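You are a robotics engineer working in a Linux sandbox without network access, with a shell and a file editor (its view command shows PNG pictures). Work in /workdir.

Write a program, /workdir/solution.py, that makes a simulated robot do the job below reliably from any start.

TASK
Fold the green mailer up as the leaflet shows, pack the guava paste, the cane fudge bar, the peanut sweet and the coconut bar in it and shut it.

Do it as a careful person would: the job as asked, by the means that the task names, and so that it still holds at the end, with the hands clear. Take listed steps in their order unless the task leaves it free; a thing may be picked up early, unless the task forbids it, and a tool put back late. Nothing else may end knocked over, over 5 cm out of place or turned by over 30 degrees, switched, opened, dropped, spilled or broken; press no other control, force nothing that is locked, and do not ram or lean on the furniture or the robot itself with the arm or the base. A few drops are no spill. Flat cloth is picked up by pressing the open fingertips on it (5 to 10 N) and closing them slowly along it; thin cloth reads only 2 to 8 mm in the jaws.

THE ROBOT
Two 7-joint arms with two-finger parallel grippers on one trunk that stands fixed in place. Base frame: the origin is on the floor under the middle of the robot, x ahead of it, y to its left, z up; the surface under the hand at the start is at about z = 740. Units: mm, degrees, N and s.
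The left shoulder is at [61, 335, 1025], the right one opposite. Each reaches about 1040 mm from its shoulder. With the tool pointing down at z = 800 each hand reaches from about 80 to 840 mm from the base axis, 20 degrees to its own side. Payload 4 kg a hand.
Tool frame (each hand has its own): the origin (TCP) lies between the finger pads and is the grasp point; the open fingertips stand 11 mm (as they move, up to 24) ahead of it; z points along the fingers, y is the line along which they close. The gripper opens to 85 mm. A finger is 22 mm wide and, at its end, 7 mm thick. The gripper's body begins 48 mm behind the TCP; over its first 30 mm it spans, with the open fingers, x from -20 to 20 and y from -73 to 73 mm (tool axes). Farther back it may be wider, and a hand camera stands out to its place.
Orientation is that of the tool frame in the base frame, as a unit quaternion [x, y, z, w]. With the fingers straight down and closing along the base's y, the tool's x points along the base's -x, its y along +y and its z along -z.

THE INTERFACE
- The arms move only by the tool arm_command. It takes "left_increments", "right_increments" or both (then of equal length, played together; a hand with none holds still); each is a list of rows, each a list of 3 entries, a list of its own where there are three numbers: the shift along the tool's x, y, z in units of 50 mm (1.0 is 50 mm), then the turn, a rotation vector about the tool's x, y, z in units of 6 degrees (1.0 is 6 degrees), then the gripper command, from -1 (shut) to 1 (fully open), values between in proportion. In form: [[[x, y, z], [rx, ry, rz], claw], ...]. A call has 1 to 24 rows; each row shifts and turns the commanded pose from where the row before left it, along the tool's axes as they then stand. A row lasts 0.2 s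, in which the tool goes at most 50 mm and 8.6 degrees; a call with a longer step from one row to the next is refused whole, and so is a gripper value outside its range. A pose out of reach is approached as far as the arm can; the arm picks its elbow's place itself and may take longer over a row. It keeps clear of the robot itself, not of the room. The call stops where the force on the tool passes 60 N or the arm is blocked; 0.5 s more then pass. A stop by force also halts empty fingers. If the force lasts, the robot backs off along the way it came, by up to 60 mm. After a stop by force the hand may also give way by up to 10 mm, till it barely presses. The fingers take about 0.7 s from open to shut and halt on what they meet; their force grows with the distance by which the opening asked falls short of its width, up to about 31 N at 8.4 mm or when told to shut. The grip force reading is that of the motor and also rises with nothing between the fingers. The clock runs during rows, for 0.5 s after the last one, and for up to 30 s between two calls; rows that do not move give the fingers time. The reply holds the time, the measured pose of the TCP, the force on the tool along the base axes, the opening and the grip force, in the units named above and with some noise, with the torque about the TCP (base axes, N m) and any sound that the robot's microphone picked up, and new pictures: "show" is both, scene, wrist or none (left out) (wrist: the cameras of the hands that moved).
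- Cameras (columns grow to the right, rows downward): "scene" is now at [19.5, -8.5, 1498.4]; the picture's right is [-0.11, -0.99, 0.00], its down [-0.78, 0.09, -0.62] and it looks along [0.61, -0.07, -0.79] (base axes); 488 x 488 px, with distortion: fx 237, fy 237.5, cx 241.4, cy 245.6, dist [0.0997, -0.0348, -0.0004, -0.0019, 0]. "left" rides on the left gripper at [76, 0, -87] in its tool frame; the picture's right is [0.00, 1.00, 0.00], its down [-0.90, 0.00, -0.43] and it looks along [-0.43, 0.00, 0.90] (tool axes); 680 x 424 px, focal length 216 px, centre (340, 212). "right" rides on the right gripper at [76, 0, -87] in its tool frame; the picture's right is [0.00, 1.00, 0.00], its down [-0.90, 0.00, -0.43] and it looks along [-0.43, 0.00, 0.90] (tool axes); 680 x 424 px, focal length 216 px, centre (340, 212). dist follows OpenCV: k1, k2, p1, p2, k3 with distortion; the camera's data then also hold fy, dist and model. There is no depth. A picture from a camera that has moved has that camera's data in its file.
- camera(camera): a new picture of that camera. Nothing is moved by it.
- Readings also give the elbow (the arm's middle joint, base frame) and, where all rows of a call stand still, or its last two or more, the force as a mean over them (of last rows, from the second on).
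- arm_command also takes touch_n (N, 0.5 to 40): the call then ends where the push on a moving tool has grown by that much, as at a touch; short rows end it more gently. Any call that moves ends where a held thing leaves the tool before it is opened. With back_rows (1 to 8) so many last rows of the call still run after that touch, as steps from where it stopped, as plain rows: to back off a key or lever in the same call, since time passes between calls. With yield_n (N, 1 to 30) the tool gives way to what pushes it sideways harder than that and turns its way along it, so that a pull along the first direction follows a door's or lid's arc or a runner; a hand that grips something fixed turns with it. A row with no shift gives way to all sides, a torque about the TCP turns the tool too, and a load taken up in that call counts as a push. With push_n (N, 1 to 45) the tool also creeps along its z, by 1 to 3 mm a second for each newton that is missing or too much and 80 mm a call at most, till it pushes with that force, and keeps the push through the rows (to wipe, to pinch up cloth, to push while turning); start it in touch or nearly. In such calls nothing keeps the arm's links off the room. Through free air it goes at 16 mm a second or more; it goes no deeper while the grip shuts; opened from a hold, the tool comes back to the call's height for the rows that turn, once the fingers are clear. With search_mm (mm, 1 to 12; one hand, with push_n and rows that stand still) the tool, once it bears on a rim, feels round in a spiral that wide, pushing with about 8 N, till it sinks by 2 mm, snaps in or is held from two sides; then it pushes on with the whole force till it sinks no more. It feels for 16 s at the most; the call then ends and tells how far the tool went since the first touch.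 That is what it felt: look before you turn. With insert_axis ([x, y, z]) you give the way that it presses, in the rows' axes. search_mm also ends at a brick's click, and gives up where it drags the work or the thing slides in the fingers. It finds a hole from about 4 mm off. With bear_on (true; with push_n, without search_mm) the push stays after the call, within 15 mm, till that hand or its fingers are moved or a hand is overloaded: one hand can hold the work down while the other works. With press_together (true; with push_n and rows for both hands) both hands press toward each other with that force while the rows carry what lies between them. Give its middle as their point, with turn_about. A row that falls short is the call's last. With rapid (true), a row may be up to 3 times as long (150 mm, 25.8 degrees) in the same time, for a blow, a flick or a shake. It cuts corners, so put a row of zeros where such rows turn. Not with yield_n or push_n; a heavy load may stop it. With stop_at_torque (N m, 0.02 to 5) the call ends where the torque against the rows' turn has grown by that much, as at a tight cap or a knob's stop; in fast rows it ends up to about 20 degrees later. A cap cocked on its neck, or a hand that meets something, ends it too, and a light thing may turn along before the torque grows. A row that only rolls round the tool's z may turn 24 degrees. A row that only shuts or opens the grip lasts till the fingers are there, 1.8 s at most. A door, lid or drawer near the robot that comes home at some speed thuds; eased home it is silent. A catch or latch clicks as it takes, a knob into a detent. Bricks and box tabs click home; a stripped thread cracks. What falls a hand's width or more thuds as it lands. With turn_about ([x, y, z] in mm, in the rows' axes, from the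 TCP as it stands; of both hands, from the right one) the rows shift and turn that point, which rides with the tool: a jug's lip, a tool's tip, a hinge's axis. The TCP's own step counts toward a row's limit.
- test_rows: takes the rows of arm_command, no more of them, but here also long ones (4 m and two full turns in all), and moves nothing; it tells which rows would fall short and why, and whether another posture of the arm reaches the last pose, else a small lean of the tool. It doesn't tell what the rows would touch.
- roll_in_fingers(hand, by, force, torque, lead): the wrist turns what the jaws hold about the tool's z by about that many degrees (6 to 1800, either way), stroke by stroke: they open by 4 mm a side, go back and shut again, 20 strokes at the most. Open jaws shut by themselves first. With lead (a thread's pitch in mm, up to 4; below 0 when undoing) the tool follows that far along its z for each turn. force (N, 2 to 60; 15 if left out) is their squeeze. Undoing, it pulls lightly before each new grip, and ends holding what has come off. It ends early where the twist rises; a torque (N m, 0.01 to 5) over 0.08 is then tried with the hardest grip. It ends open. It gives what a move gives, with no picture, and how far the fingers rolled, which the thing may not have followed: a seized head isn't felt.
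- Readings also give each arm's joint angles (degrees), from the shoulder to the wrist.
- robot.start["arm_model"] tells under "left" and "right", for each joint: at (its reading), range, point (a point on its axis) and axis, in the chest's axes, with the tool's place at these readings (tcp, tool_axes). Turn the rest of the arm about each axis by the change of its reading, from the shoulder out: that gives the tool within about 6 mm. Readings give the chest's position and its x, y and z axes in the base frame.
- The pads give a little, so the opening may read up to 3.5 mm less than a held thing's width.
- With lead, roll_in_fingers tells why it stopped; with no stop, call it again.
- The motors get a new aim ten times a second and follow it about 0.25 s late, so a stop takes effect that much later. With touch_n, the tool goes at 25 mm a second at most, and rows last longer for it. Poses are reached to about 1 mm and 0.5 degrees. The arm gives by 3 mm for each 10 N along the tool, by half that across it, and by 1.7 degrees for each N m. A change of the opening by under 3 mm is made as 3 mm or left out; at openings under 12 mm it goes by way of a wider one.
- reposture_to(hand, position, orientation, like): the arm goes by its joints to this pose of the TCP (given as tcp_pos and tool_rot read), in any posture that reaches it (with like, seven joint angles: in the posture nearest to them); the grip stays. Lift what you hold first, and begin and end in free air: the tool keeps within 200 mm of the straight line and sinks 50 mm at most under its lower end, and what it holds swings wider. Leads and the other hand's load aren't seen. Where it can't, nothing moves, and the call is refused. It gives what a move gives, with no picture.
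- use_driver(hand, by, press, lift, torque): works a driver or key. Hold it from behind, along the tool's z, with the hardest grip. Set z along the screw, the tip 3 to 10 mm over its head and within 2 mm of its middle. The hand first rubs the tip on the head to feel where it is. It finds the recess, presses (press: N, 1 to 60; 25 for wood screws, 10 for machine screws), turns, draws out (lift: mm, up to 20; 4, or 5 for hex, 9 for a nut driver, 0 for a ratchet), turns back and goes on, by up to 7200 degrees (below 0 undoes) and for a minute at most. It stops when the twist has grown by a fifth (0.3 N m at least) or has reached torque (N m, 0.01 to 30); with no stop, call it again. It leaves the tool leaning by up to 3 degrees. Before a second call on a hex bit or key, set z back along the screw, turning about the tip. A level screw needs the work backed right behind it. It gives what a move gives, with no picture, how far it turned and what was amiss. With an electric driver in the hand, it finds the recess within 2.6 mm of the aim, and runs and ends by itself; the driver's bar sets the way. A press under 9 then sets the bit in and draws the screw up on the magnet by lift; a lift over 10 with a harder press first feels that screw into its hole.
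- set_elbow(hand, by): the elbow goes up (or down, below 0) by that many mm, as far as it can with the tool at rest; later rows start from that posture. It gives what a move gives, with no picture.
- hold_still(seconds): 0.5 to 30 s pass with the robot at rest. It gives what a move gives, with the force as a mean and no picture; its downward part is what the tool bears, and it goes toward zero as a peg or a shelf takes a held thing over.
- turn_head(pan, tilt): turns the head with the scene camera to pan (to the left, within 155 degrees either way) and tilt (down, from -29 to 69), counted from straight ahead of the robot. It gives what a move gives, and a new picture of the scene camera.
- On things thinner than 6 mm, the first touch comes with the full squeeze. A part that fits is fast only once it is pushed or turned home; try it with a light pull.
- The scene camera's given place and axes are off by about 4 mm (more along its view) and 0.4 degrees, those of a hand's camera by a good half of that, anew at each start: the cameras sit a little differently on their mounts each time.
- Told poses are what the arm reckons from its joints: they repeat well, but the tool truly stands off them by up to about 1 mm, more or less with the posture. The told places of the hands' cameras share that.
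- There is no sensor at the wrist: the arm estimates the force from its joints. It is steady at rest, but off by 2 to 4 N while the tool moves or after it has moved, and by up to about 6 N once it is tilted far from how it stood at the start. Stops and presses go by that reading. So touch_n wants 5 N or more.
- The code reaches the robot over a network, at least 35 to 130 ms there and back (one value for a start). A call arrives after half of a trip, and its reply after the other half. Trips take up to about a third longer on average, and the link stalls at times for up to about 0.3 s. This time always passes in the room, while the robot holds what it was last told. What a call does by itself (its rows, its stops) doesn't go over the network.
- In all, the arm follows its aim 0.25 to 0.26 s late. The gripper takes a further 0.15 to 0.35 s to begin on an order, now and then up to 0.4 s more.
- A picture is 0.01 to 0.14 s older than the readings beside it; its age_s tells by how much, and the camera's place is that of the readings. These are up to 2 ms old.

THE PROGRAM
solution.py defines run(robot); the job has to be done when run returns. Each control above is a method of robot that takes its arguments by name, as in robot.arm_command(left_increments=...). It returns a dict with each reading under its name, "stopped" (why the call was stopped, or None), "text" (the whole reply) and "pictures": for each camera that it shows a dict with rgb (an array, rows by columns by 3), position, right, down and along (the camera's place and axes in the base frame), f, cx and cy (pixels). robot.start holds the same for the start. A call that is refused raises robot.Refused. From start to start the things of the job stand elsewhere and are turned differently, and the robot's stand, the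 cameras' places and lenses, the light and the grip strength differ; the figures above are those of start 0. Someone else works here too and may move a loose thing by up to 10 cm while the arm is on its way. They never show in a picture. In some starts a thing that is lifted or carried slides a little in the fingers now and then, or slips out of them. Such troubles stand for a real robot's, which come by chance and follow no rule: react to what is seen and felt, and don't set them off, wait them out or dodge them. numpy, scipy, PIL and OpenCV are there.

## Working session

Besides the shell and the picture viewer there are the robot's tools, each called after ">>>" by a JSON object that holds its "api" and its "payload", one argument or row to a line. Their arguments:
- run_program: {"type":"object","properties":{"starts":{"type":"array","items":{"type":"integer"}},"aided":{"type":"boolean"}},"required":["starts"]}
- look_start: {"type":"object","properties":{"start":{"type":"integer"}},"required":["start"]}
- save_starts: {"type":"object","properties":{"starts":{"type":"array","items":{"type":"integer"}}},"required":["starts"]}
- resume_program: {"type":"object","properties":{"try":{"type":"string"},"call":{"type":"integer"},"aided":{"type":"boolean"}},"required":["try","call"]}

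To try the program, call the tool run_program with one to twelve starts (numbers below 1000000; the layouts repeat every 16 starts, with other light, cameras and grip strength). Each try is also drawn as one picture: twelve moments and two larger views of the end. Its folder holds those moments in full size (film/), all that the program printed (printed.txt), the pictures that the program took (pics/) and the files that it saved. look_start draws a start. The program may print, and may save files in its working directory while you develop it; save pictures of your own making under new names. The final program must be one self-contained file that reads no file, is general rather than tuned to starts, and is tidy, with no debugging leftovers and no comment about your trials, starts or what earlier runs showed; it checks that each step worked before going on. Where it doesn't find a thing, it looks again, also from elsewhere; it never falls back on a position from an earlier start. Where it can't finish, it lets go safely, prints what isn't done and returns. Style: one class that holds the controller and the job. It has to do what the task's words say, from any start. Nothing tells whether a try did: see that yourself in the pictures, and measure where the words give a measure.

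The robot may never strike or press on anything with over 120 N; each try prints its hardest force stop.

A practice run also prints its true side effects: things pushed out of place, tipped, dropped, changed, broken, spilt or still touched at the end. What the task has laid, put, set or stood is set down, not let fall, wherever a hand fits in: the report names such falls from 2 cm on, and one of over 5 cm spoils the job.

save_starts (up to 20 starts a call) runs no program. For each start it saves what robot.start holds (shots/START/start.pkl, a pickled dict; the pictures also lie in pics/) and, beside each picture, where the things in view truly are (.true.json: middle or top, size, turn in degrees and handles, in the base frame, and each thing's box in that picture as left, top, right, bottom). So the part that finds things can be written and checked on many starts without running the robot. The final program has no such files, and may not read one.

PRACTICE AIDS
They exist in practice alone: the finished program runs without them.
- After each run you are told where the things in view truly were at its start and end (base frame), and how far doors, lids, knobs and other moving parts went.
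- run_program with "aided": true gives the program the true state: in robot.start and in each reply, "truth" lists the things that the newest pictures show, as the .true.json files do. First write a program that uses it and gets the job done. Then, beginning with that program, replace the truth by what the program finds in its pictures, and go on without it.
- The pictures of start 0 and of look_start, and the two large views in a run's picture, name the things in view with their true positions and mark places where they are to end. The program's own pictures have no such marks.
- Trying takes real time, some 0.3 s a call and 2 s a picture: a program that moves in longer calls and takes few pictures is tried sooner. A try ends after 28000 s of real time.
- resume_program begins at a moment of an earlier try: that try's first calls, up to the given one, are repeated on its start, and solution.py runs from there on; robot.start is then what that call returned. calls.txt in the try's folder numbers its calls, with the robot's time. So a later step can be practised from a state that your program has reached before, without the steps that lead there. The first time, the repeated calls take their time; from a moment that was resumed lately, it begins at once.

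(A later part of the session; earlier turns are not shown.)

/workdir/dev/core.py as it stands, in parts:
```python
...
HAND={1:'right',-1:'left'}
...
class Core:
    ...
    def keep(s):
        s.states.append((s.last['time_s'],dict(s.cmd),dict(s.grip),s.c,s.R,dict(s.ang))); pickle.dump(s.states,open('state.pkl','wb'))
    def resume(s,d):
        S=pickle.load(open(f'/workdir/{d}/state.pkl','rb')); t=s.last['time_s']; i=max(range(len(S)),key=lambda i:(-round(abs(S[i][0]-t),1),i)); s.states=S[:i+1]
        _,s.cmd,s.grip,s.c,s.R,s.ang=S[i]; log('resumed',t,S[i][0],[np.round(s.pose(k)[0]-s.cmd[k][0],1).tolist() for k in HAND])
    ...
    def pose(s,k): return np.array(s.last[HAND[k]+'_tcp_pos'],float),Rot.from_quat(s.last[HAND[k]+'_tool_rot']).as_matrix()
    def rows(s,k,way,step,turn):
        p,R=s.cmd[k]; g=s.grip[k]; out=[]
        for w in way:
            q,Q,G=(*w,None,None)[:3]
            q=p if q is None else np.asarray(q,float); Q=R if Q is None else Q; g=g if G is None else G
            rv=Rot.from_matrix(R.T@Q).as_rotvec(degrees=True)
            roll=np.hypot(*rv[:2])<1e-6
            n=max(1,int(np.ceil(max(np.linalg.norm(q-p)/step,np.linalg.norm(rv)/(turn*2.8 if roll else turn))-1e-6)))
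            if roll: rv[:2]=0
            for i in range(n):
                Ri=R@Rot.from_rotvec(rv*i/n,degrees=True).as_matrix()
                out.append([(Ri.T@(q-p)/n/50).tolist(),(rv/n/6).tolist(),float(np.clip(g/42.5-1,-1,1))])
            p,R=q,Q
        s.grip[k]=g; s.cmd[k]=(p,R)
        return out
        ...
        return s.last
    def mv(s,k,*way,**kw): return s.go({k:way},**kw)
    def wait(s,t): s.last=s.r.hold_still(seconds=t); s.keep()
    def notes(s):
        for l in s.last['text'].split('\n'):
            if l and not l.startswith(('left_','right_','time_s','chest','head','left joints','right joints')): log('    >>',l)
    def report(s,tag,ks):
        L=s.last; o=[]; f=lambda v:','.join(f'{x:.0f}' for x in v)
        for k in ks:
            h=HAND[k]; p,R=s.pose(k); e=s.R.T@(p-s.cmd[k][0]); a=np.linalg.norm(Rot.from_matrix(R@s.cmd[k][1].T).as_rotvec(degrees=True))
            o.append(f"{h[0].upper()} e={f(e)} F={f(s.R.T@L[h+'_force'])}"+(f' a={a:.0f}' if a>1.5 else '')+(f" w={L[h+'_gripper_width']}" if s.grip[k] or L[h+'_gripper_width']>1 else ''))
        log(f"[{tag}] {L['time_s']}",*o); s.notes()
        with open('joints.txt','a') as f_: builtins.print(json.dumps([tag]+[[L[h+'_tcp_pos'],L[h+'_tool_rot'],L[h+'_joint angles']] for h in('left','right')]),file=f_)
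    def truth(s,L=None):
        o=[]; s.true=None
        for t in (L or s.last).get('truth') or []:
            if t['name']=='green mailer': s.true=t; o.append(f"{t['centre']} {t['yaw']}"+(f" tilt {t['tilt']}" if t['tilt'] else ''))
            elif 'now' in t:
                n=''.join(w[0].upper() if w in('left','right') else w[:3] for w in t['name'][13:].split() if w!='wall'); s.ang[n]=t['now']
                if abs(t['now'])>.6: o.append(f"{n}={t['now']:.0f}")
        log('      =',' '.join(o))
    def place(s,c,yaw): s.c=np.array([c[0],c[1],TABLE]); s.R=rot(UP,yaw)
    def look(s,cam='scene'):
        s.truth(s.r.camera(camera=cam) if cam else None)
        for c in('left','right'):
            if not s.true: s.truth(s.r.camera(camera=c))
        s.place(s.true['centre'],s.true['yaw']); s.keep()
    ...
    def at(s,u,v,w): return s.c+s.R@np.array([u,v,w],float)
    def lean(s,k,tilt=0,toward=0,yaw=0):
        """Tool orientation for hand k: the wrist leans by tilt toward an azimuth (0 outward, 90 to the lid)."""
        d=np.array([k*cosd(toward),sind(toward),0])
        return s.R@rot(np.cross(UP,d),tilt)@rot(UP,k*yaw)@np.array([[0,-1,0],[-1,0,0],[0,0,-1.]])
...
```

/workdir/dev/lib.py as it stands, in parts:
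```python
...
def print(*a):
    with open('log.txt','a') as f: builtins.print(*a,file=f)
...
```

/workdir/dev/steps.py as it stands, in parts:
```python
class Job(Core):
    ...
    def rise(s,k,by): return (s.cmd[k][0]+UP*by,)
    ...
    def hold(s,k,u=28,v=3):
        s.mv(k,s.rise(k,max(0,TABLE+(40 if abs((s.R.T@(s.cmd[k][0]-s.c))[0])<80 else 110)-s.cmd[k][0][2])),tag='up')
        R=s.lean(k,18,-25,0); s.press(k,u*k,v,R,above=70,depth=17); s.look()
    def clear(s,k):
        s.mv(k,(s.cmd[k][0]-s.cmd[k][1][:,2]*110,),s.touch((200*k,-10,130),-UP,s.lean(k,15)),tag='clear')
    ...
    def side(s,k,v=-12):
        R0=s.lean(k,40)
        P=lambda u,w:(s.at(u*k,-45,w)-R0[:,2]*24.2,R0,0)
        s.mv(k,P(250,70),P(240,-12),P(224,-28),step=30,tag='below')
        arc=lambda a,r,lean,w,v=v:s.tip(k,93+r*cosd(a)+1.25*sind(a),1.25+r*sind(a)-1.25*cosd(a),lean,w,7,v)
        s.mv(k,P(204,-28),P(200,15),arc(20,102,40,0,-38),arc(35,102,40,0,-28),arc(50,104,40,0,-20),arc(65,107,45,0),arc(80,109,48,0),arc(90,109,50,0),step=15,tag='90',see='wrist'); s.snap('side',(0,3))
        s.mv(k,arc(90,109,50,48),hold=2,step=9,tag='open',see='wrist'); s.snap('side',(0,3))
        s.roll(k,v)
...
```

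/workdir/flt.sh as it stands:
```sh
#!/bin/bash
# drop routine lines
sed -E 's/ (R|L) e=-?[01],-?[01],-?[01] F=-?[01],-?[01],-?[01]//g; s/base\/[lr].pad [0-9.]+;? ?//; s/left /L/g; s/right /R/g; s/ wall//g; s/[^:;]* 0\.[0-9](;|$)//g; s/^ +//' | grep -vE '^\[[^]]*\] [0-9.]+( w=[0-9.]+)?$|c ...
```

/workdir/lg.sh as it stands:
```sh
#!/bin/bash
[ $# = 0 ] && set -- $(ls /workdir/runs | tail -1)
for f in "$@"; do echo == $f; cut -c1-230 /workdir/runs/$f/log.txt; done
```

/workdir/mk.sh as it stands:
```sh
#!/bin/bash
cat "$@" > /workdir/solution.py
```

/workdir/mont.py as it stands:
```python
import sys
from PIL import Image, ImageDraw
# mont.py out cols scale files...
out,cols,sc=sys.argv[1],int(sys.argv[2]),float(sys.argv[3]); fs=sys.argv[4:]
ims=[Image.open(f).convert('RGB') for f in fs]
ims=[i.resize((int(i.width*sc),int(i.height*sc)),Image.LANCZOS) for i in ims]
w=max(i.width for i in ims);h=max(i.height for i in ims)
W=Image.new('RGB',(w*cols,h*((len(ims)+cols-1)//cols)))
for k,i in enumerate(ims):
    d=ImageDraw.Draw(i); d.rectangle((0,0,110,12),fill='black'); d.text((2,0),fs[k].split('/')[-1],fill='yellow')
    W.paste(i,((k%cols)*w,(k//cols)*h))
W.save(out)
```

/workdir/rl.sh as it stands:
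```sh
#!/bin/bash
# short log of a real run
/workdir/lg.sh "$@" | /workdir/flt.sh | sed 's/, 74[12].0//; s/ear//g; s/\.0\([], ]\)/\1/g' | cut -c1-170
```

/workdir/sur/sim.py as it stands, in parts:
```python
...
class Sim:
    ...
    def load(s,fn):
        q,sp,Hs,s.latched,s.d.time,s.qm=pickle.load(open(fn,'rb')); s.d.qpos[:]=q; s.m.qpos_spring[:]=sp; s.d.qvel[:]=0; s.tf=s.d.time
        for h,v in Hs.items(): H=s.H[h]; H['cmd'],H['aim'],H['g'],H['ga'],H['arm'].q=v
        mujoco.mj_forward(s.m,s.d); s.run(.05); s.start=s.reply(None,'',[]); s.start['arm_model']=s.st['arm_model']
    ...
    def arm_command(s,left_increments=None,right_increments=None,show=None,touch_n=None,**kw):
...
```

```bash
cd /workdir; cat > dev/r6.py <<'E'
def run(robot):
    j=Job(robot); j.resume('runs/017_start10'); k=-1
    j.mv(k,j.rise(k,75),tag='up',see='wrist')
    R=j.lean(k,10); P=lambda u,w:(j.at(u*k,-12,w)-R[:,2]*24.2,R,0)
    j.mv(k,P(88,80),hold=4,tag='over',see='wrist')
    for w in(58,54,50,46,42): j.mv(k,P(88,w),step=5,hold=2,tag=f'push {w}',see='wrist')
    j.mv(k,P(88,80),hold=4,tag='off',see='wrist')
E
./mk.sh dev/core.py dev/steps.py dev/r6.py; cat runs/017_start10/calls.txt | tail -4 | cut -c1-150; python3 mont.py tmp/m.png 2 1.0 runs/017_start10/pics/{108,110,113,115}_left.png
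```

```text
88 191.9 s camera
89 194.6 s arm_command
90 196.2 s arm_command
91 198.6 s arm_command
```

View /workdir/tmp/m.png

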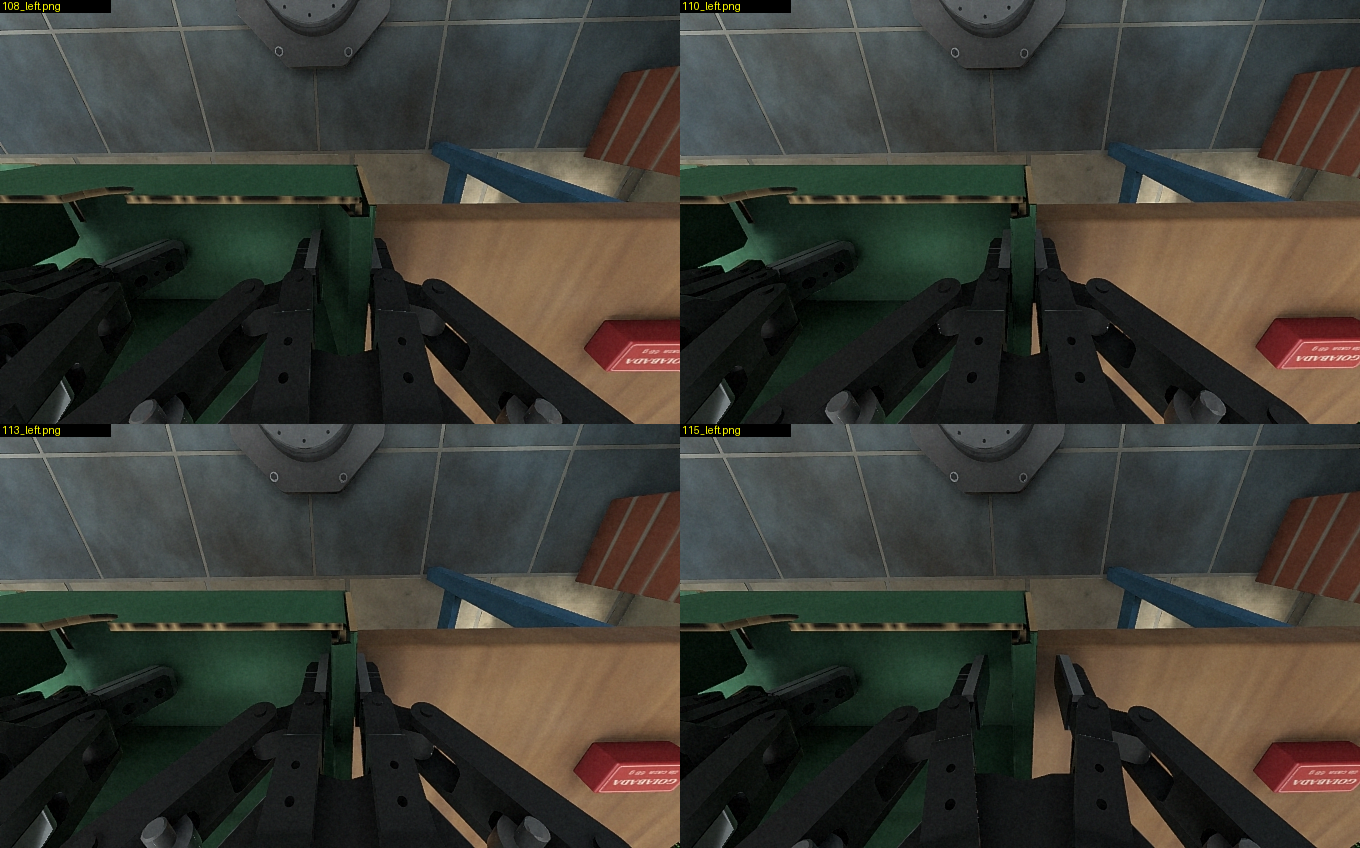

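>>> {"api": "resume_program", "payload": {
  "try": "017_start10",
  "call": 91,
  "aided": true
}}

```text
start 10: the program ran to its end; ended at 210 s after 8 calls; force stops 0; side effects: sweet box is still touched; picture: runs/018_start10/film.png
truly, at the start (base frame, mm): green mailer middle [569.0, -45.0, 741.0], turned -87.0 degrees; guava paste middle [524.0, 336.0, 750.0], turned -89.0 degrees; green mailer inside top [573.0, -44.0, 743.0], turned -87.0 degrees; cane fudge bar middle [772.0, 323.0, 750.0], turned -90.0 degrees; peanut sweet middle [505.0, -361.0, 749.0], turned 149.0 degrees; coconut bar middle [772.0, -266.0, 749.0], turned 136.0 degrees; green mailer right front ear middle [494.0, -163.0, 741.0], turned to -0.0 degrees (shut 90.0, open 0.0); green mailer right inner wall middle [580.0, -231.0, 741.0], turned to 0.0 degrees (shut 90.0, open 0.0); green mailer right wall top middle [578.0, -199.0, 741.0], turned to 0.0 degrees (shut 90.0, open 0.0); green mailer right outer wall middle [576.0, -167.0, 741.0], turned to -0.0 degrees (shut 90.0, open 0.0); green mailer left inner wall middle [559.0, 142.0, 741.0], turned to 0.0 degrees (shut 90.0, open 0.0); green mailer right back ear middle [657.0, -154.0, 741.0], turned to 0.0 degrees (shut 90.0, open 0.0); green mailer front wall middle [487.0, -49.0, 741.0], turned to 0.0 degrees (shut 90.0, open 0.0); green mailer left wall top middle [561.0, 110.0, 741.0], turned to 0.0 degrees (shut 90.0, open 0.0); green mailer left front ear middle [482.0, 64.0, 741.0], turned to -0.0 degrees (shut 90.0, open 0.0); green mailer left outer wall middle [563.0, 78.0, 741.0], turned to -0.0 degrees (shut 90.0, open 0.0)
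truly, at the end (base frame, mm): green mailer middle [425.0, -1.0, 741.0], turned -91.0 degrees; guava paste middle [524.0, 336.0, 750.0], turned -89.0 degrees; green mailer inside top [429.0, -1.0, 743.0], turned -91.0 degrees; peanut sweet middle [505.0, -361.0, 749.0], turned 149.0 degrees; green mailer left wall top middle [426.0, 90.0, 799.0], turned to 93.7 degrees (shut 90.0, open 0.0); green mailer right back ear middle [456.0, -91.0, 770.0], turned to 90.6 degrees (shut 90.0, open 0.0); green mailer right front ear middle [393.0, -90.0, 770.0], turned to 89.3 degrees (shut 90.0, open 0.0); green mailer back wall middle [480.0, -1.0, 771.0], turned to 88.0 degrees (shut 90.0, open 0.0); green mailer front wall middle [370.0, 0.0, 770.0], turned to 88.0 degrees (shut 90.0, open 0.0); green mailer left lid wing middle [483.0, 102.0, 853.0], turned to 1.4 degrees (shut 90.0, open 0.0); green mailer left outer wall middle [427.0, 93.0, 771.0], turned to 89.5 degrees (shut 90.0, open 0.0); green mailer left inner wall middle [426.0, 86.0, 771.0], turned to 85.6 degrees (shut 90.0, open 0.0); green mailer left front ear middle [395.0, 90.0, 770.0], turned to 89.4 degrees (shut 90.0, open 0.0); green mailer left back ear middle [458.0, 89.0, 770.0], turned to 89.4 degrees (shut 90.0, open 0.0); green mailer right outer wall middle [424.0, -123.0, 742.0], turned to 0.0 degrees (shut 90.0, open 0.0); green mailer lid middle [482.0, -1.0, 852.0], turned to 0.9 degrees (shut 90.0, open 0.0)
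truly, parts that move: green mailer right front ear turns from 90 (shut) to 0 (open) degrees: -0 at the start, -0 to 89.3 on the way, 89.3 at the end; green mailer right inner wall turns from 90 (shut) to 0 (open) degrees: 0 at the start, 0 to 0 on the way, 0 at the end; green mailer right wall top turns from 90 (shut) to 0 (open) degrees: 0 at the start, 0 to 0 on the way, 0 at the end; green mailer right outer wall turns from 90 (shut) to 0 (open) degrees: -0 at the start, -0 to -0 on the way, 0 at the end; green mailer left inner wall turns from 90 (shut) to 0 (open) degrees: 0 at the start, 0 to 108.3 on the way, 85.6 at the end; green mailer right back ear turns from 90 (shut) to 0 (open) degrees: 0 at the start, 0 to 90.6 on the way, 90.6 at the end; green mailer front wall turns from 90 (shut) to 0 (open) degrees: 0 at the start, 0 to 88 on the way, 88 at the end; green mailer left wall top turns from 90 (shut) to 0 (open) degrees: 0 at the start, 0 to 97.6 on the way, 93.7 at the end
```

```bash
cd /workdir; ./rl.sh | tail -60
```

```text
== 018_start10
resumed 198.6 198.6 [[-0.2, -0.1, 15.3], [0.5, 1, 3.8]]
[up] 199.7 L e=0,-1,0 F=1,-1,-3 w=40.5
= [425, -1] -91 Ltop=77 Rbac=91 Rfro=89 bac=86 fro=87 Llidwin=1 Linn=102 Lout=90 Lfro=90 Lbac=90
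= [425, -1] -91 Ltop=77 Rbac=91 Rfro=89 bac=86 fro=87 Linn=102 Lout=90 Llidwin=1 Lfro=90 Lbac=90
[push 58] 203.4 L e=0,-0,3 F=3,-3,8
>> hd: click, click
= [425, -1] -91 Ltop=81 Linn=98 Lout=90 Lfro=90 Rbac=91 Rfro=89 bac=87 fro=88 Lbac=90 Llidwin=1
[push 54] 204.7 L e=1,-0,7 F=2,-4,15
= [425, -1] -91 Ltop=81 Linn=98 Lout=90 Lfro=90 Rbac=91 Rfro=89 bac=88 fro=88 Lbac=90 Llidwin=1
[push 50] 205.9 L e=1,-1,10 F=1,-5,22
= [425, -1] -91 Ltop=89 Linn=92 Lout=90 Lfro=90 Rbac=91 Rfro=89 bac=88 fro=88 Lbac=90 Llidwin=1
[push 46] 207.1 L e=1,-0,14 F=0,-7,29
= [425, -1] -91 Ltop=94 Lout=90 Linn=86 Lfro=90 Rbac=91 Rfro=89 bac=88 fro=88 Lbac=90 Llidwin=1
[push 42] 208.2 L e=1,-0,18 F=-1,-8,36
= [425, -1] -91 Ltop=94 Lout=90 Linn=86 Lfro=90 Rbac=91 Rfro=89 bac=88 fro=88 Lbac=90 Llidwin=1
[off] 209.9 L e=-1,-0,-0 F=2,-1,-1
= [425, -1] -91 Ltop=94 Rbac=91 Rfro=89 bac=88 fro=88 Llidwin=1 Lout=90 Linn=86 Lfro=89 Lbac=89
```

```bash
cd /workdir; cat >> dev/steps.py <<'E'
    def seat(s,k):
        s.mv(k,(None,None,44),hold=4,tag='release',see='wrist')
        s.mv(k,s.rise(k,72),tag='up')
        R=s.lean(k,10); P=lambda w:(s.at(88*k,-8,w)-R[:,2]*24.2,R,0)
        s.mv(k,P(80),hold=3,tag='over'); s.mv(k,P(64),P(56),P(49),step=8,hold=2,tag='seat',see='wrist'); s.mv(k,P(80),tag='off',see='wrist')
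    def carry(s,k,c,yaw=-90):
        P=lambda h,w:(s.at(89.5*k,-8,h+24),s.lean(k),w)
        s.mv(k,P(85,36),hold=2,tag='over'); s.mv(k,P(35,36),step=25); s.mv(k,P(35,0),hold=3,tag='pinch')
        s.mv(k,P(40,0),tag='lift'); s.place(c,yaw); s.mv(k,P(40,0),P(34,0),step=25,tag='carry',see='wrist')
        s.mv(k,P(34,40),hold=4,tag='open'); s.mv(k,P(130,40),tag='up',see='both')
E
cat > dev/r6.py <<'E'
def run(robot):
    j=Job(robot); j.resume('runs/018_start10')
    j.clear(1); j.hold(-1); j.side(1); j.seat(1); j.clear(-1); j.look(); j.carry(1,(550,0))
E
./mk.sh dev/core.py dev/steps.py dev/r6.py; tail -1 runs/018_start10/calls.txt
```

```text
99 209.9 s arm_command
```

>>> {"api": "resume_program", "payload": {
  "try": "018_start10",
  "call": 99,
  "aided": true
}}

```text
start 10: the program ran to its end; ended at 256 s after 27 calls; force stops 0; side effects: none; picture: runs/019_start10/film.png
truly, at the start (base frame, mm): green mailer middle [569.0, -45.0, 741.0], turned -87.0 degrees; guava paste middle [524.0, 336.0, 750.0], turned -89.0 degrees; green mailer inside top [573.0, -44.0, 743.0], turned -87.0 degrees; cane fudge bar middle [772.0, 323.0, 750.0], turned -90.0 degrees; peanut sweet middle [505.0, -361.0, 749.0], turned 149.0 degrees; coconut bar middle [772.0, -266.0, 749.0], turned 136.0 degrees; green mailer right front ear middle [494.0, -163.0, 741.0], turned to -0.0 degrees (shut 90.0, open 0.0); green mailer right inner wall middle [580.0, -231.0, 741.0], turned to 0.0 degrees (shut 90.0, open 0.0); green mailer right wall top middle [578.0, -199.0, 741.0], turned to 0.0 degrees (shut 90.0, open 0.0); green mailer right outer wall middle [576.0, -167.0, 741.0], turned to -0.0 degrees (shut 90.0, open 0.0); green mailer left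 inner wall middle [559.0, 142.0, 741.0], turned to 0.0 degrees (shut 90.0, open 0.0); green mailer right back ear middle [657.0, -154.0, 741.0], turned to 0.0 degrees (shut 90.0, open 0.0); green mailer front wall middle [487.0, -49.0, 741.0], turned to 0.0 degrees (shut 90.0, open 0.0); green mailer left wall top middle [561.0, 110.0, 741.0], turned to 0.0 degrees (shut 90.0, open 0.0); green mailer left front ear middle [482.0, 64.0, 741.0], turned to -0.0 degrees (shut 90.0, open 0.0); green mailer left outer wall middle [563.0, 78.0, 741.0], turned to -0.0 degrees (shut 90.0, open 0.0)
truly, at the end (base frame, mm): green mailer middle [555.0, 46.0, 741.0], turned -91.0 degrees; guava paste middle [524.0, 336.0, 750.0], turned -89.0 degrees; green mailer inside top [559.0, 46.0, 743.0], turned -91.0 degrees; cane fudge bar middle [772.0, 323.0, 750.0], turned -90.0 degrees; peanut sweet middle [505.0, -361.0, 749.0], turned 149.0 degrees; coconut bar middle [772.0, -266.0, 749.0], turned 136.0 degrees; green mailer right lid wing middle [608.0, -57.0, 853.0], turned to 7.7 degrees (shut 90.0, open 0.0); green mailer right inner wall middle [553.0, -103.0, 815.0], turned to 1.8 degrees (shut 90.0, open 0.0); green mailer right wall top middle [554.0, -88.0, 788.0], turned to 11.8 degrees (shut 90.0, open 0.0); green mailer right front ear middle [523.0, -43.0, 770.0], turned to 91.2 degrees (shut 90.0, open 0.0); green mailer right outer wall middle [554.0, -67.0, 763.0], turned to 47.8 degrees (shut 90.0, open 0.0); green mailer right back ear middle [585.0, -44.0, 770.0], turned to 90.3 degrees (shut 90.0, open 0.0); green mailer tuck flap middle [614.0, 45.0, 930.0], turned to -0.0 degrees (shut 90.0, open 0.0); green mailer lid middle [612.0, 46.0, 852.0], turned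 to 0.3 degrees (shut 90.0, open 0.0); green mailer left front ear middle [525.0, 137.0, 770.0], turned to 89.5 degrees (shut 90.0, open 0.0); green mailer left wall top middle [556.0, 136.0, 799.0], turned to 93.7 degrees (shut 90.0, open 0.0)
truly, parts that move: green mailer right front ear turns from 90 (shut) to 0 (open) degrees: -0 at the start, -0 to 91.9 on the way, 91.2 at the end; green mailer right inner wall turns from 90 (shut) to 0 (open) degrees: 0 at the start, -13.1 to 14.4 on the way, 1.8 at the end; green mailer right wall top turns from 90 (shut) to 0 (open) degrees: 0 at the start, -0.1 to 32.1 on the way, 11.8 at the end; green mailer right outer wall turns from 90 (shut) to 0 (open) degrees: -0 at the start, -0 to 90.5 on the way, 47.8 at the end; green mailer left inner wall turns from 90 (shut) to 0 (open) degrees: 0 at the start, 0 to 102.4 on the way, 85.4 at the end; green mailer right back ear turns from 90 (shut) to 0 (open) degrees: 0 at the start, 0 to 90.7 on the way, 90.3 at the end; green mailer front wall turns from 90 (shut) to 0 (open) degrees: 0 at the start, 0 to 88.1 on the way, 88 at the end; green mailer left wall top turns from 90 (shut) to 0 (open) degrees: 0 at the start, 0 to 95.1 on the way, 93.7 at the end
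```

```bash
cd /workdir; ./rl.sh | tail -60 | sed 's/ [LR]lidwin=[0-9]*//g'
```

```text
== 019_start10
resumed 209.9 209.9 [[-0.2, -0, 15.2], [-0.4, 1, -0.2]]
[cl] 212.2 R e=2,0,13 F=-0,1,-0
[up] 213 L e=-0,-1,-0 F=1,-1,-2
[to hold] 214.4 L e=0,-1,2 F=1,-0,5
[hold] 215.6 L e=10,-8,15 F=1,-2,31
= [425, 0, 743] -91 tilt 6 fro=88 Linn=85 bac=88 Lout=90 Lfro=89 Ltop=95 Lbac=89 lid=1 Rfro=89 Rbac=91
[below] 218 R e=0,-0,12 F=0,2,0
[90] 222.1 R e=2,-1,15 F=1,1,4
= [433, 8] -87 fro=88 Rinn=14 Linn=85 bac=88 Lout=90 Lfro=89 Ltop=95 Rtop=16 Rfro=89
[open] 223.7 R e=1,-0,14 F=0,2,0 w=48.9
= [433, 8] -87 Rinn=5 fro=88 Linn=85 bac=88 Rtop=11 Lout=90 Lfro=89 Ltop=95 Lbac=89 Rfro=89
[o110] 226.5 R e=1,-0,14 F=1,-1,-0 w=48.9
[o140] 228.1 R e=3,-0,29 F=8,-8,34 w=43.2
= [433, 8] -87 Rtop=12 Rinn=6 Rfro=89 fro=88 Rout=79 Linn=85 bac=88 Lout=90 Lfro=89 Rbac=91 Ltop=95
[o160] 229.9 R e=9,1,36 F=19,-10,53 w=34.0
= [433, 8] -87 Rtop=20 Rinn=5 Rfro=89 Rout=70 fro=88 Linn=85 bac=88 Rbac=91 Lout=90 Lfro=89 Ltop=95
[o170] 231.3 R e=11,1,34 F=24,-10,50 a=2 w=33.2
= [433, 8] -87 Rtop=27 Rinn=5 Rfro=89 Rout=64 fro=88 Linn=85 bac=88 Rbac=91 Lout=90 Lfro=89 Ltop=95
[squeeze] 232.9 R e=11,1,34 F=23,-9,47 a=2 w=33.5
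= [433, 8] -87 Rtop=32 Rinn=3 Rfro=86 Rout=60 fro=88 Linn=85 bac=88 Rbac=91 Lout=90 Lfro=89 Ltop=95
[release] 236.4 R e=6,0,39 F=-0,-1,-0 a=2 w=44.0
= [433, 8] -87 Rtop=18 Rinn=5 Rfro=88 Rout=70 fro=88 Linn=85 bac=88 Lout=90 Lfro=89 Rbac=91 Ltop=95
[up] 238.2 R e=1,-1,13 F=1,-1,-1 w=44.0
[over] 239.8 R e=3,-1,13 F=4,-2,1 w=4.1
[seat] 241.6 R e=0,3,27 F=4,-3,28 a=2 w=4.1
= [433, 8] -87 Rinn=-13 Rtop=1 fro=88 Linn=85 bac=88 Lout=90 Rfro=92 Lfro=89 Rout=90 Ltop=95
[off] 242.3 R e=1,-2,7 F=2,1,-11 w=3.5
= [431, 8, 747] -89 tilt 3 Rinn=-9 fro=88 Linn=85 bac=88 Lout=90 Lfro=90 Rout=86 Rfro=92 Ltop=95
[cl] 244.4 L e=-1,-1,0 F=2,0,0
= [436, 31, 752] -91 tilt 6 Rinn=1 Rtop=12 Rout=60 Rfro=92 Rbac=91 Ltop=95 Lout=90 Lfro=90
[over] 245.8 R e=1,0,14 F=1,-1,-1 w=35.9
[] 247.6 R e=1,0,14 F=1,-1,-2 w=35.9
[pinch] 249.4 R e=1,0,15 F=2,-1,3 w=2.7
[lift] 250.2 R e=1,-0,14 F=1,-1,1 w=2.7
[carry] 252 R e=2,2,16 F=3,-1,2 w=2.7
= [555, 42] -90 Rinn=11 Rtop=29 Rout=49 Rfro=91 Rbac=90 fro=88 bac=88 Lfro=90 Ltop=94
[open] 254.7 R e=2,2,16 F=1,-2,-1 w=40.0
[up] 256 R e=1,-0,14 F=0,-0,-1 w=40.0
= [555, 46] -91 Rinn=2 Rtop=12 Rfro=91 Rout=48 Rbac=90 Lfro=90 Ltop=94
```

```bash
cd /workdir; grep -h "stopped in" runs/*/log.txt | sed 's/row [0-9]*/row N/' | sort | uniq -c | sort -rn | head; grep -h "short" runs/*/log.txt | head -3
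python3 - <<'E'
p='dev/core.py'; t=open(p).read()
i=t.index("    def rows(s,k,way"); j=t.index("    def mv(s,k")
t=t[:i]+'''    def track(s,k,way,step,turn):
        p,R=s.cmd[k]; g=s.grip[k]; out=[]
        for w in way:
            q,Q,G=(*w,None,None)[:3]
            q=p if q is None else np.asarray(q,float); Q=R if Q is None else Q; g=g if G is None else G
            rv=Rot.from_matrix(R.T@Q).as_rotvec(degrees=True)
            n=max(1,int(np.ceil(max(np.linalg.norm(q-p)/step,np.linalg.norm(rv)/(turn*2.8 if np.hypot(*rv[:2])<1e-6 else turn))-1e-6)))
            out+=[(p+(q-p)*i/n,R@Rot.from_rotvec(rv*i/n,degrees=True).as_matrix(),g) for i in range(1,n+1)]
            p,R=q,Q
        return out or [(p,R,g)]
    def row(s,k,q,Q,g):
        p,R=s.cmd[k]; s.cmd[k]=(q,Q); s.grip[k]=g
        return [np.round(R.T@(q-p)/50,6).tolist(),np.round(Rot.from_matrix(R.T@Q).as_rotvec(degrees=True)/6,6).tolist(),float(np.clip(g/42.5-1,-1,1))]
    def go(s,ways,step=45,turn=8,hold=0,tag='',see=None,**kw):
        T={k:s.track(k,w,step,turn) for k,w in ways.items()}
        m=max(map(len,T.values()))+hold
        for v in T.values(): v+=[v[-1]]*(m-len(v))
        for i in range(0,m,24):
            a={HAND[k]+'_increments':[s.row(k,*x) for x in v[i:i+24]] for k,v in T.items()}
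            if see and i+24>=m: a['show']=see
            s.last=s.r.arm_command(**a,**kw)
            if s.last['stopped']: break
            if i+24<m: s.notes()
        s.report(tag,T)
        if s.last['stopped'] or 'short by' in s.last['text']:
            old=dict(s.cmd); s.cmd={k:s.pose(k) for k in HAND}
            if 'held thing' in s.last['text']:
                n=i+int(s.last['text'].split('stopped in row ')[1].split()[0])-1
                return s.go({k:T[k][n:] if k in T else [old[k]] for k in HAND},step=max(step,25),turn=turn,tag=tag+'+',see=see,**kw)
        if see or (s.sur and tag.endswith('!')): s.truth()
        s.keep()
        return s.last
'''+t[j:]
open(p,'w').write(t)
p='dev/steps.py'; t=open(p).read()
i=t.index("    def carry(s,k")
t=t[:i]+'''    def wall(s,k,h,w): return s.at(89.5*k,-8,h+24),s.lean(k),w
    def pinch(s,k):
        s.mv(k,s.wall(k,85,36),hold=2,tag='over'); s.mv(k,s.wall(k,35,36),s.wall(k,35,0),step=25,hold=3,tag='pinch'); s.mv(k,s.wall(k,31,0),tag='bear')
    def carry(s,k,c,yaw=-90):
        P=lambda h,w:s.wall(k,h,w)
        s.mv(k,P(40,0),tag='lift'); s.place(c,yaw); s.mv(k,P(40,0),P(34,0),step=25,tag='carry',see='wrist')
        s.mv(k,P(34,40),hold=4,tag='open'); s.mv(k,P(130,40),tag='up',see='both')
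'''
open(p,'w').write(t)
E
cat > dev/r6.py <<'E'
def run(robot):
    j=Job(robot); j.resume('runs/018_start10'); j.cmd[1]=j.pose(1)
    j.pinch(-1); j.clear(1); j.look(); j.side(1); j.seat(1); j.mv(1,j.rise(1,60)); j.carry(-1,(550,0))
E
./mk.sh dev/core.py dev/steps.py dev/r6.py
```

```text
      2     >> stopped in row N (left hand): the held thing left the tool; the commanded pose is now the measured one
      1 [up] t=10.7 real=61 stopped in row N (left hand): the held thing left the tool; the commanded pose is now the measured one | l p=[484.5, -44.3, 780.2] e=[-0.5, -0.3, -0.8] a=[-0.1, 0.0, 0.0] F=[-0.2, 0.3, -0.6] w=85.0
      1     >> stopped in row N (right hand): the held thing left the tool; the commanded pose is now the measured one
    >> right hand out of reach, approached as far as the arm can: row 9 (row 9: joint 4 at its end (1 is at the shoulder); short by 13.0 mm and 4.0 degrees)
    >> right hand out of reach, approached as far as the arm can: row 1 (row 1: joint 4 at its end (1 is at the shoulder); short by 6.0 mm and 1.0 degrees)
```

>>> {"api": "resume_program", "payload": {
  "try": "018_start10",
  "call": 99,
  "aided": true
}}

```text
start 10: the program ran to its end; ended at 250 s after 23 calls; force stops 0; side effects: none; picture: runs/020_start10/film.png
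truly, at the start (base frame, mm): green mailer middle [569.0, -45.0, 741.0], turned -87.0 degrees; guava paste middle [524.0, 336.0, 750.0], turned -89.0 degrees; green mailer inside top [573.0, -44.0, 743.0], turned -87.0 degrees; cane fudge bar middle [772.0, 323.0, 750.0], turned -90.0 degrees; peanut sweet middle [505.0, -361.0, 749.0], turned 149.0 degrees; coconut bar middle [772.0, -266.0, 749.0], turned 136.0 degrees; green mailer right front ear middle [494.0, -163.0, 741.0], turned to -0.0 degrees (shut 90.0, open 0.0); green mailer right inner wall middle [580.0, -231.0, 741.0], turned to 0.0 degrees (shut 90.0, open 0.0); green mailer right wall top middle [578.0, -199.0, 741.0], turned to 0.0 degrees (shut 90.0, open 0.0); green mailer right outer wall middle [576.0, -167.0, 741.0], turned to -0.0 degrees (shut 90.0, open 0.0); green mailer left inner wall middle [559.0, 142.0, 741.0], turned to 0.0 degrees (shut 90.0, open 0.0); green mailer right back ear middle [657.0, -154.0, 741.0], turned to 0.0 degrees (shut 90.0, open 0.0); green mailer front wall middle [487.0, -49.0, 741.0], turned to 0.0 degrees (shut 90.0, open 0.0); green mailer left wall top middle [561.0, 110.0, 741.0], turned to 0.0 degrees (shut 90.0, open 0.0); green mailer left front ear middle [482.0, 64.0, 741.0], turned to -0.0 degrees (shut 90.0, open 0.0); green mailer left outer wall middle [563.0, 78.0, 741.0], turned to -0.0 degrees (shut 90.0, open 0.0)
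truly, at the end (base frame, mm): green mailer middle [550.0, 0.0, 741.0], turned -90.0 degrees; guava paste middle [524.0, 336.0, 750.0], turned -89.0 degrees; green mailer inside top [554.0, 0.0, 743.0], turned -90.0 degrees; cane fudge bar middle [772.0, 323.0, 750.0], turned -90.0 degrees; peanut sweet middle [505.0, -361.0, 749.0], turned 149.0 degrees; coconut bar middle [772.0, -266.0, 749.0], turned 136.0 degrees; green mailer left lid wing middle [604.0, 103.0, 853.0], turned to 1.4 degrees (shut 90.0, open 0.0); green mailer left wall top middle [550.0, 90.0, 799.0], turned to 92.5 degrees (shut 90.0, open 0.0); green mailer tuck flap middle [604.0, 0.0, 930.0], turned to -0.0 degrees (shut 90.0, open 0.0); green mailer lid middle [605.0, 0.0, 852.0], turned to 1.1 degrees (shut 90.0, open 0.0); green mailer left inner wall middle [550.0, 86.0, 771.0], turned to 86.8 degrees (shut 90.0, open 0.0); green mailer left outer wall middle [550.0, 93.0, 771.0], turned to 89.5 degrees (shut 90.0, open 0.0); green mailer front wall middle [496.0, 0.0, 770.0], turned to 89.2 degrees (shut 90.0, open 0.0); green mailer back wall middle [604.0, 0.0, 771.0], turned to 89.2 degrees (shut 90.0, open 0.0); green mailer right front ear middle [519.0, -90.0, 769.0], turned to 89.5 degrees (shut 90.0, open 0.0); green mailer right wall top middle [550.0, -90.0, 799.0], turned to 93.9 degrees (shut 90.0, open 0.0)
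truly, parts that move: green mailer right front ear turns from 90 (shut) to 0 (open) degrees: -0 at the start, -0 to 90.1 on the way, 89.5 at the end; green mailer right inner wall turns from 90 (shut) to 0 (open) degrees: 0 at the start, 0 to 100.6 on the way, 85.4 at the end; green mailer right wall top turns from 90 (shut) to 0 (open) degrees: 0 at the start, -0.1 to 98.6 on the way, 93.9 at the end; green mailer right outer wall turns from 90 (shut) to 0 (open) degrees: -0 at the start, -0 to 90.4 on the way, 89.5 at the end; green mailer left inner wall turns from 90 (shut) to 0 (open) degrees: 0 at the start, 0 to 86.8 on the way, 86.8 at the end; green mailer right back ear turns from 90 (shut) to 0 (open) degrees: 0 at the start, 0 to 90.6 on the way, 89.5 at the end; green mailer front wall turns from 90 (shut) to 0 (open) degrees: 0 at the start, 0 to 89.2 on the way, 89.2 at the end; green mailer left wall top turns from 90 (shut) to 0 (open) degrees: 0 at the start, 0 to 93.8 on the way, 92.5 at the end
```

```bash
cd /workdir; ./rl.sh | tail -60 | sed -E 's/ ([LR]lidwin|L[a-z]*|R(fro|bac))=[0-9]*//g'
```

```text
== 020_start10
resumed 209.9 209.9 [[-0.2, -0, 15.2], [-0.4, 1, -0.2]]
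[b] 214.7 L e=-1,-0,5 F=-1,-4,9 w=9.7
= [425, -1] -91 fro=88 bac=88 lid=1
[90] 223.1 R e=-0,-0,-1 F=1,2,0
= [426, -3, 743] -91 tilt 1 Rinn=6 Rtop=6 Rout=85
= [425, -3] -91 Rinn=5 Rtop=5 Rout=86
[o140] 229.1 R e=0,-0,-1 F=1,-2,1 w=42.1
= [425, -3] -91 Rinn=39 Rtop=98 Rout=90
[o160] 230.9 R e=1,1,1 F=1,-2,4 w=26.5
= [425, -2] -91 Rinn=61 Rout=90 Rtop=99
[o170] 232.8 R e=-0,0,2 F=0,0,4 w=22.4
= [425, -2] -91 Rinn=75 Rout=89 Rtop=89
[squeeze] 234.4 R e=-1,1,4 F=-0,-2,6 w=17.6
= [425, -2] -91 Rinn=93 Rout=89 Rtop=77
[release] 237.6 R e=0,0,4 F=-0,-1,-1 w=44.3
= [425, -2] -91 Rinn=101 Rout=90 Rtop=78
[seat] 242.2 R e=-1,0,11 F=1,-5,26
>> hd: click, click
= [425, -2] -91 Rtop=94 Rout=90 Rinn=86
[off] 243.1 R e=0,0,-1 F=-0,-1,-2
= [425, -2] -91 Rtop=94 Rout=90 Rinn=85
[lift] 245.1 L e=-0,-1,0 F=1,0,-2 w=9.7
[carry] 246.9 L e=-1,0,1 F=2,-1,2 w=9.7
= [550, 0] -90 fro=89 bac=89 lid=1 Rtop=94
[up] 250.5 L e=0,-0,1 F=1,-0,-2 w=40.5
= [550, 0] -90 lid=1 fro=89 bac=89
```

```bash
cd /workdir; python3 - <<'E'
import json,glob
d=json.load(open('shots/10/pics/000_scene.true.json'))
for k,v in d.items():
    if k!='things': print(k,v)
for t in d['things']:
    if 'inside' in t['name'] or t['name'] in('guava paste','green mailer','green mailer lid','green mailer tuck flap'): print(t)
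import collections
S=collections.defaultdict(set)
for f in glob.glob('shots/*/pics/000_*.true.json'):
    for t in json.load(open(f))['things']:
        if 'mailer ' not in t['name'] or 'inside' in t['name']: S[t['name']].add(tuple(t.get('size',())))
for k,v in S.items(): print(k,list(v)[:5])
E
ls runs/020_start10/film | tail -3
```

```text
time_s 0.0
{'name': 'green mailer', 'centre': [569.0, -45.0, 741.0], 'size': [186.0, 108.0, 3.0], 'yaw': -87.0, 'tilt': 0, 'foot_top_z': [740.0, 743.0], 'box': [220, 272, 269, 299]}
{'name': 'guava paste', 'centre': [524.0, 336.0, 750.0], 'size': [66.0, 40.0, 20.0], 'yaw': -89.0, 'tilt': 0, 'foot_top_z': [740.0, 760.0], 'box': [132, 293, 155, 307]}
{'name': 'green mailer inside', 'top': [573.0, -44.0, 743.0], 'size': [142.0, 81.0], 'yaw': -87.0}
green mailer [(186.0, 108.0, 3.0)]
guava paste [(66.0, 40.0, 20.0)]
green mailer inside [(142.0, 81.0)]
cane fudge bar [(64.0, 38.0, 20.0)]
peanut sweet [(58.0, 38.0, 18.0)]
coconut bar [(68.0, 34.0, 18.0)]
09_250s.png
10_250s.png
11_250s.png
```

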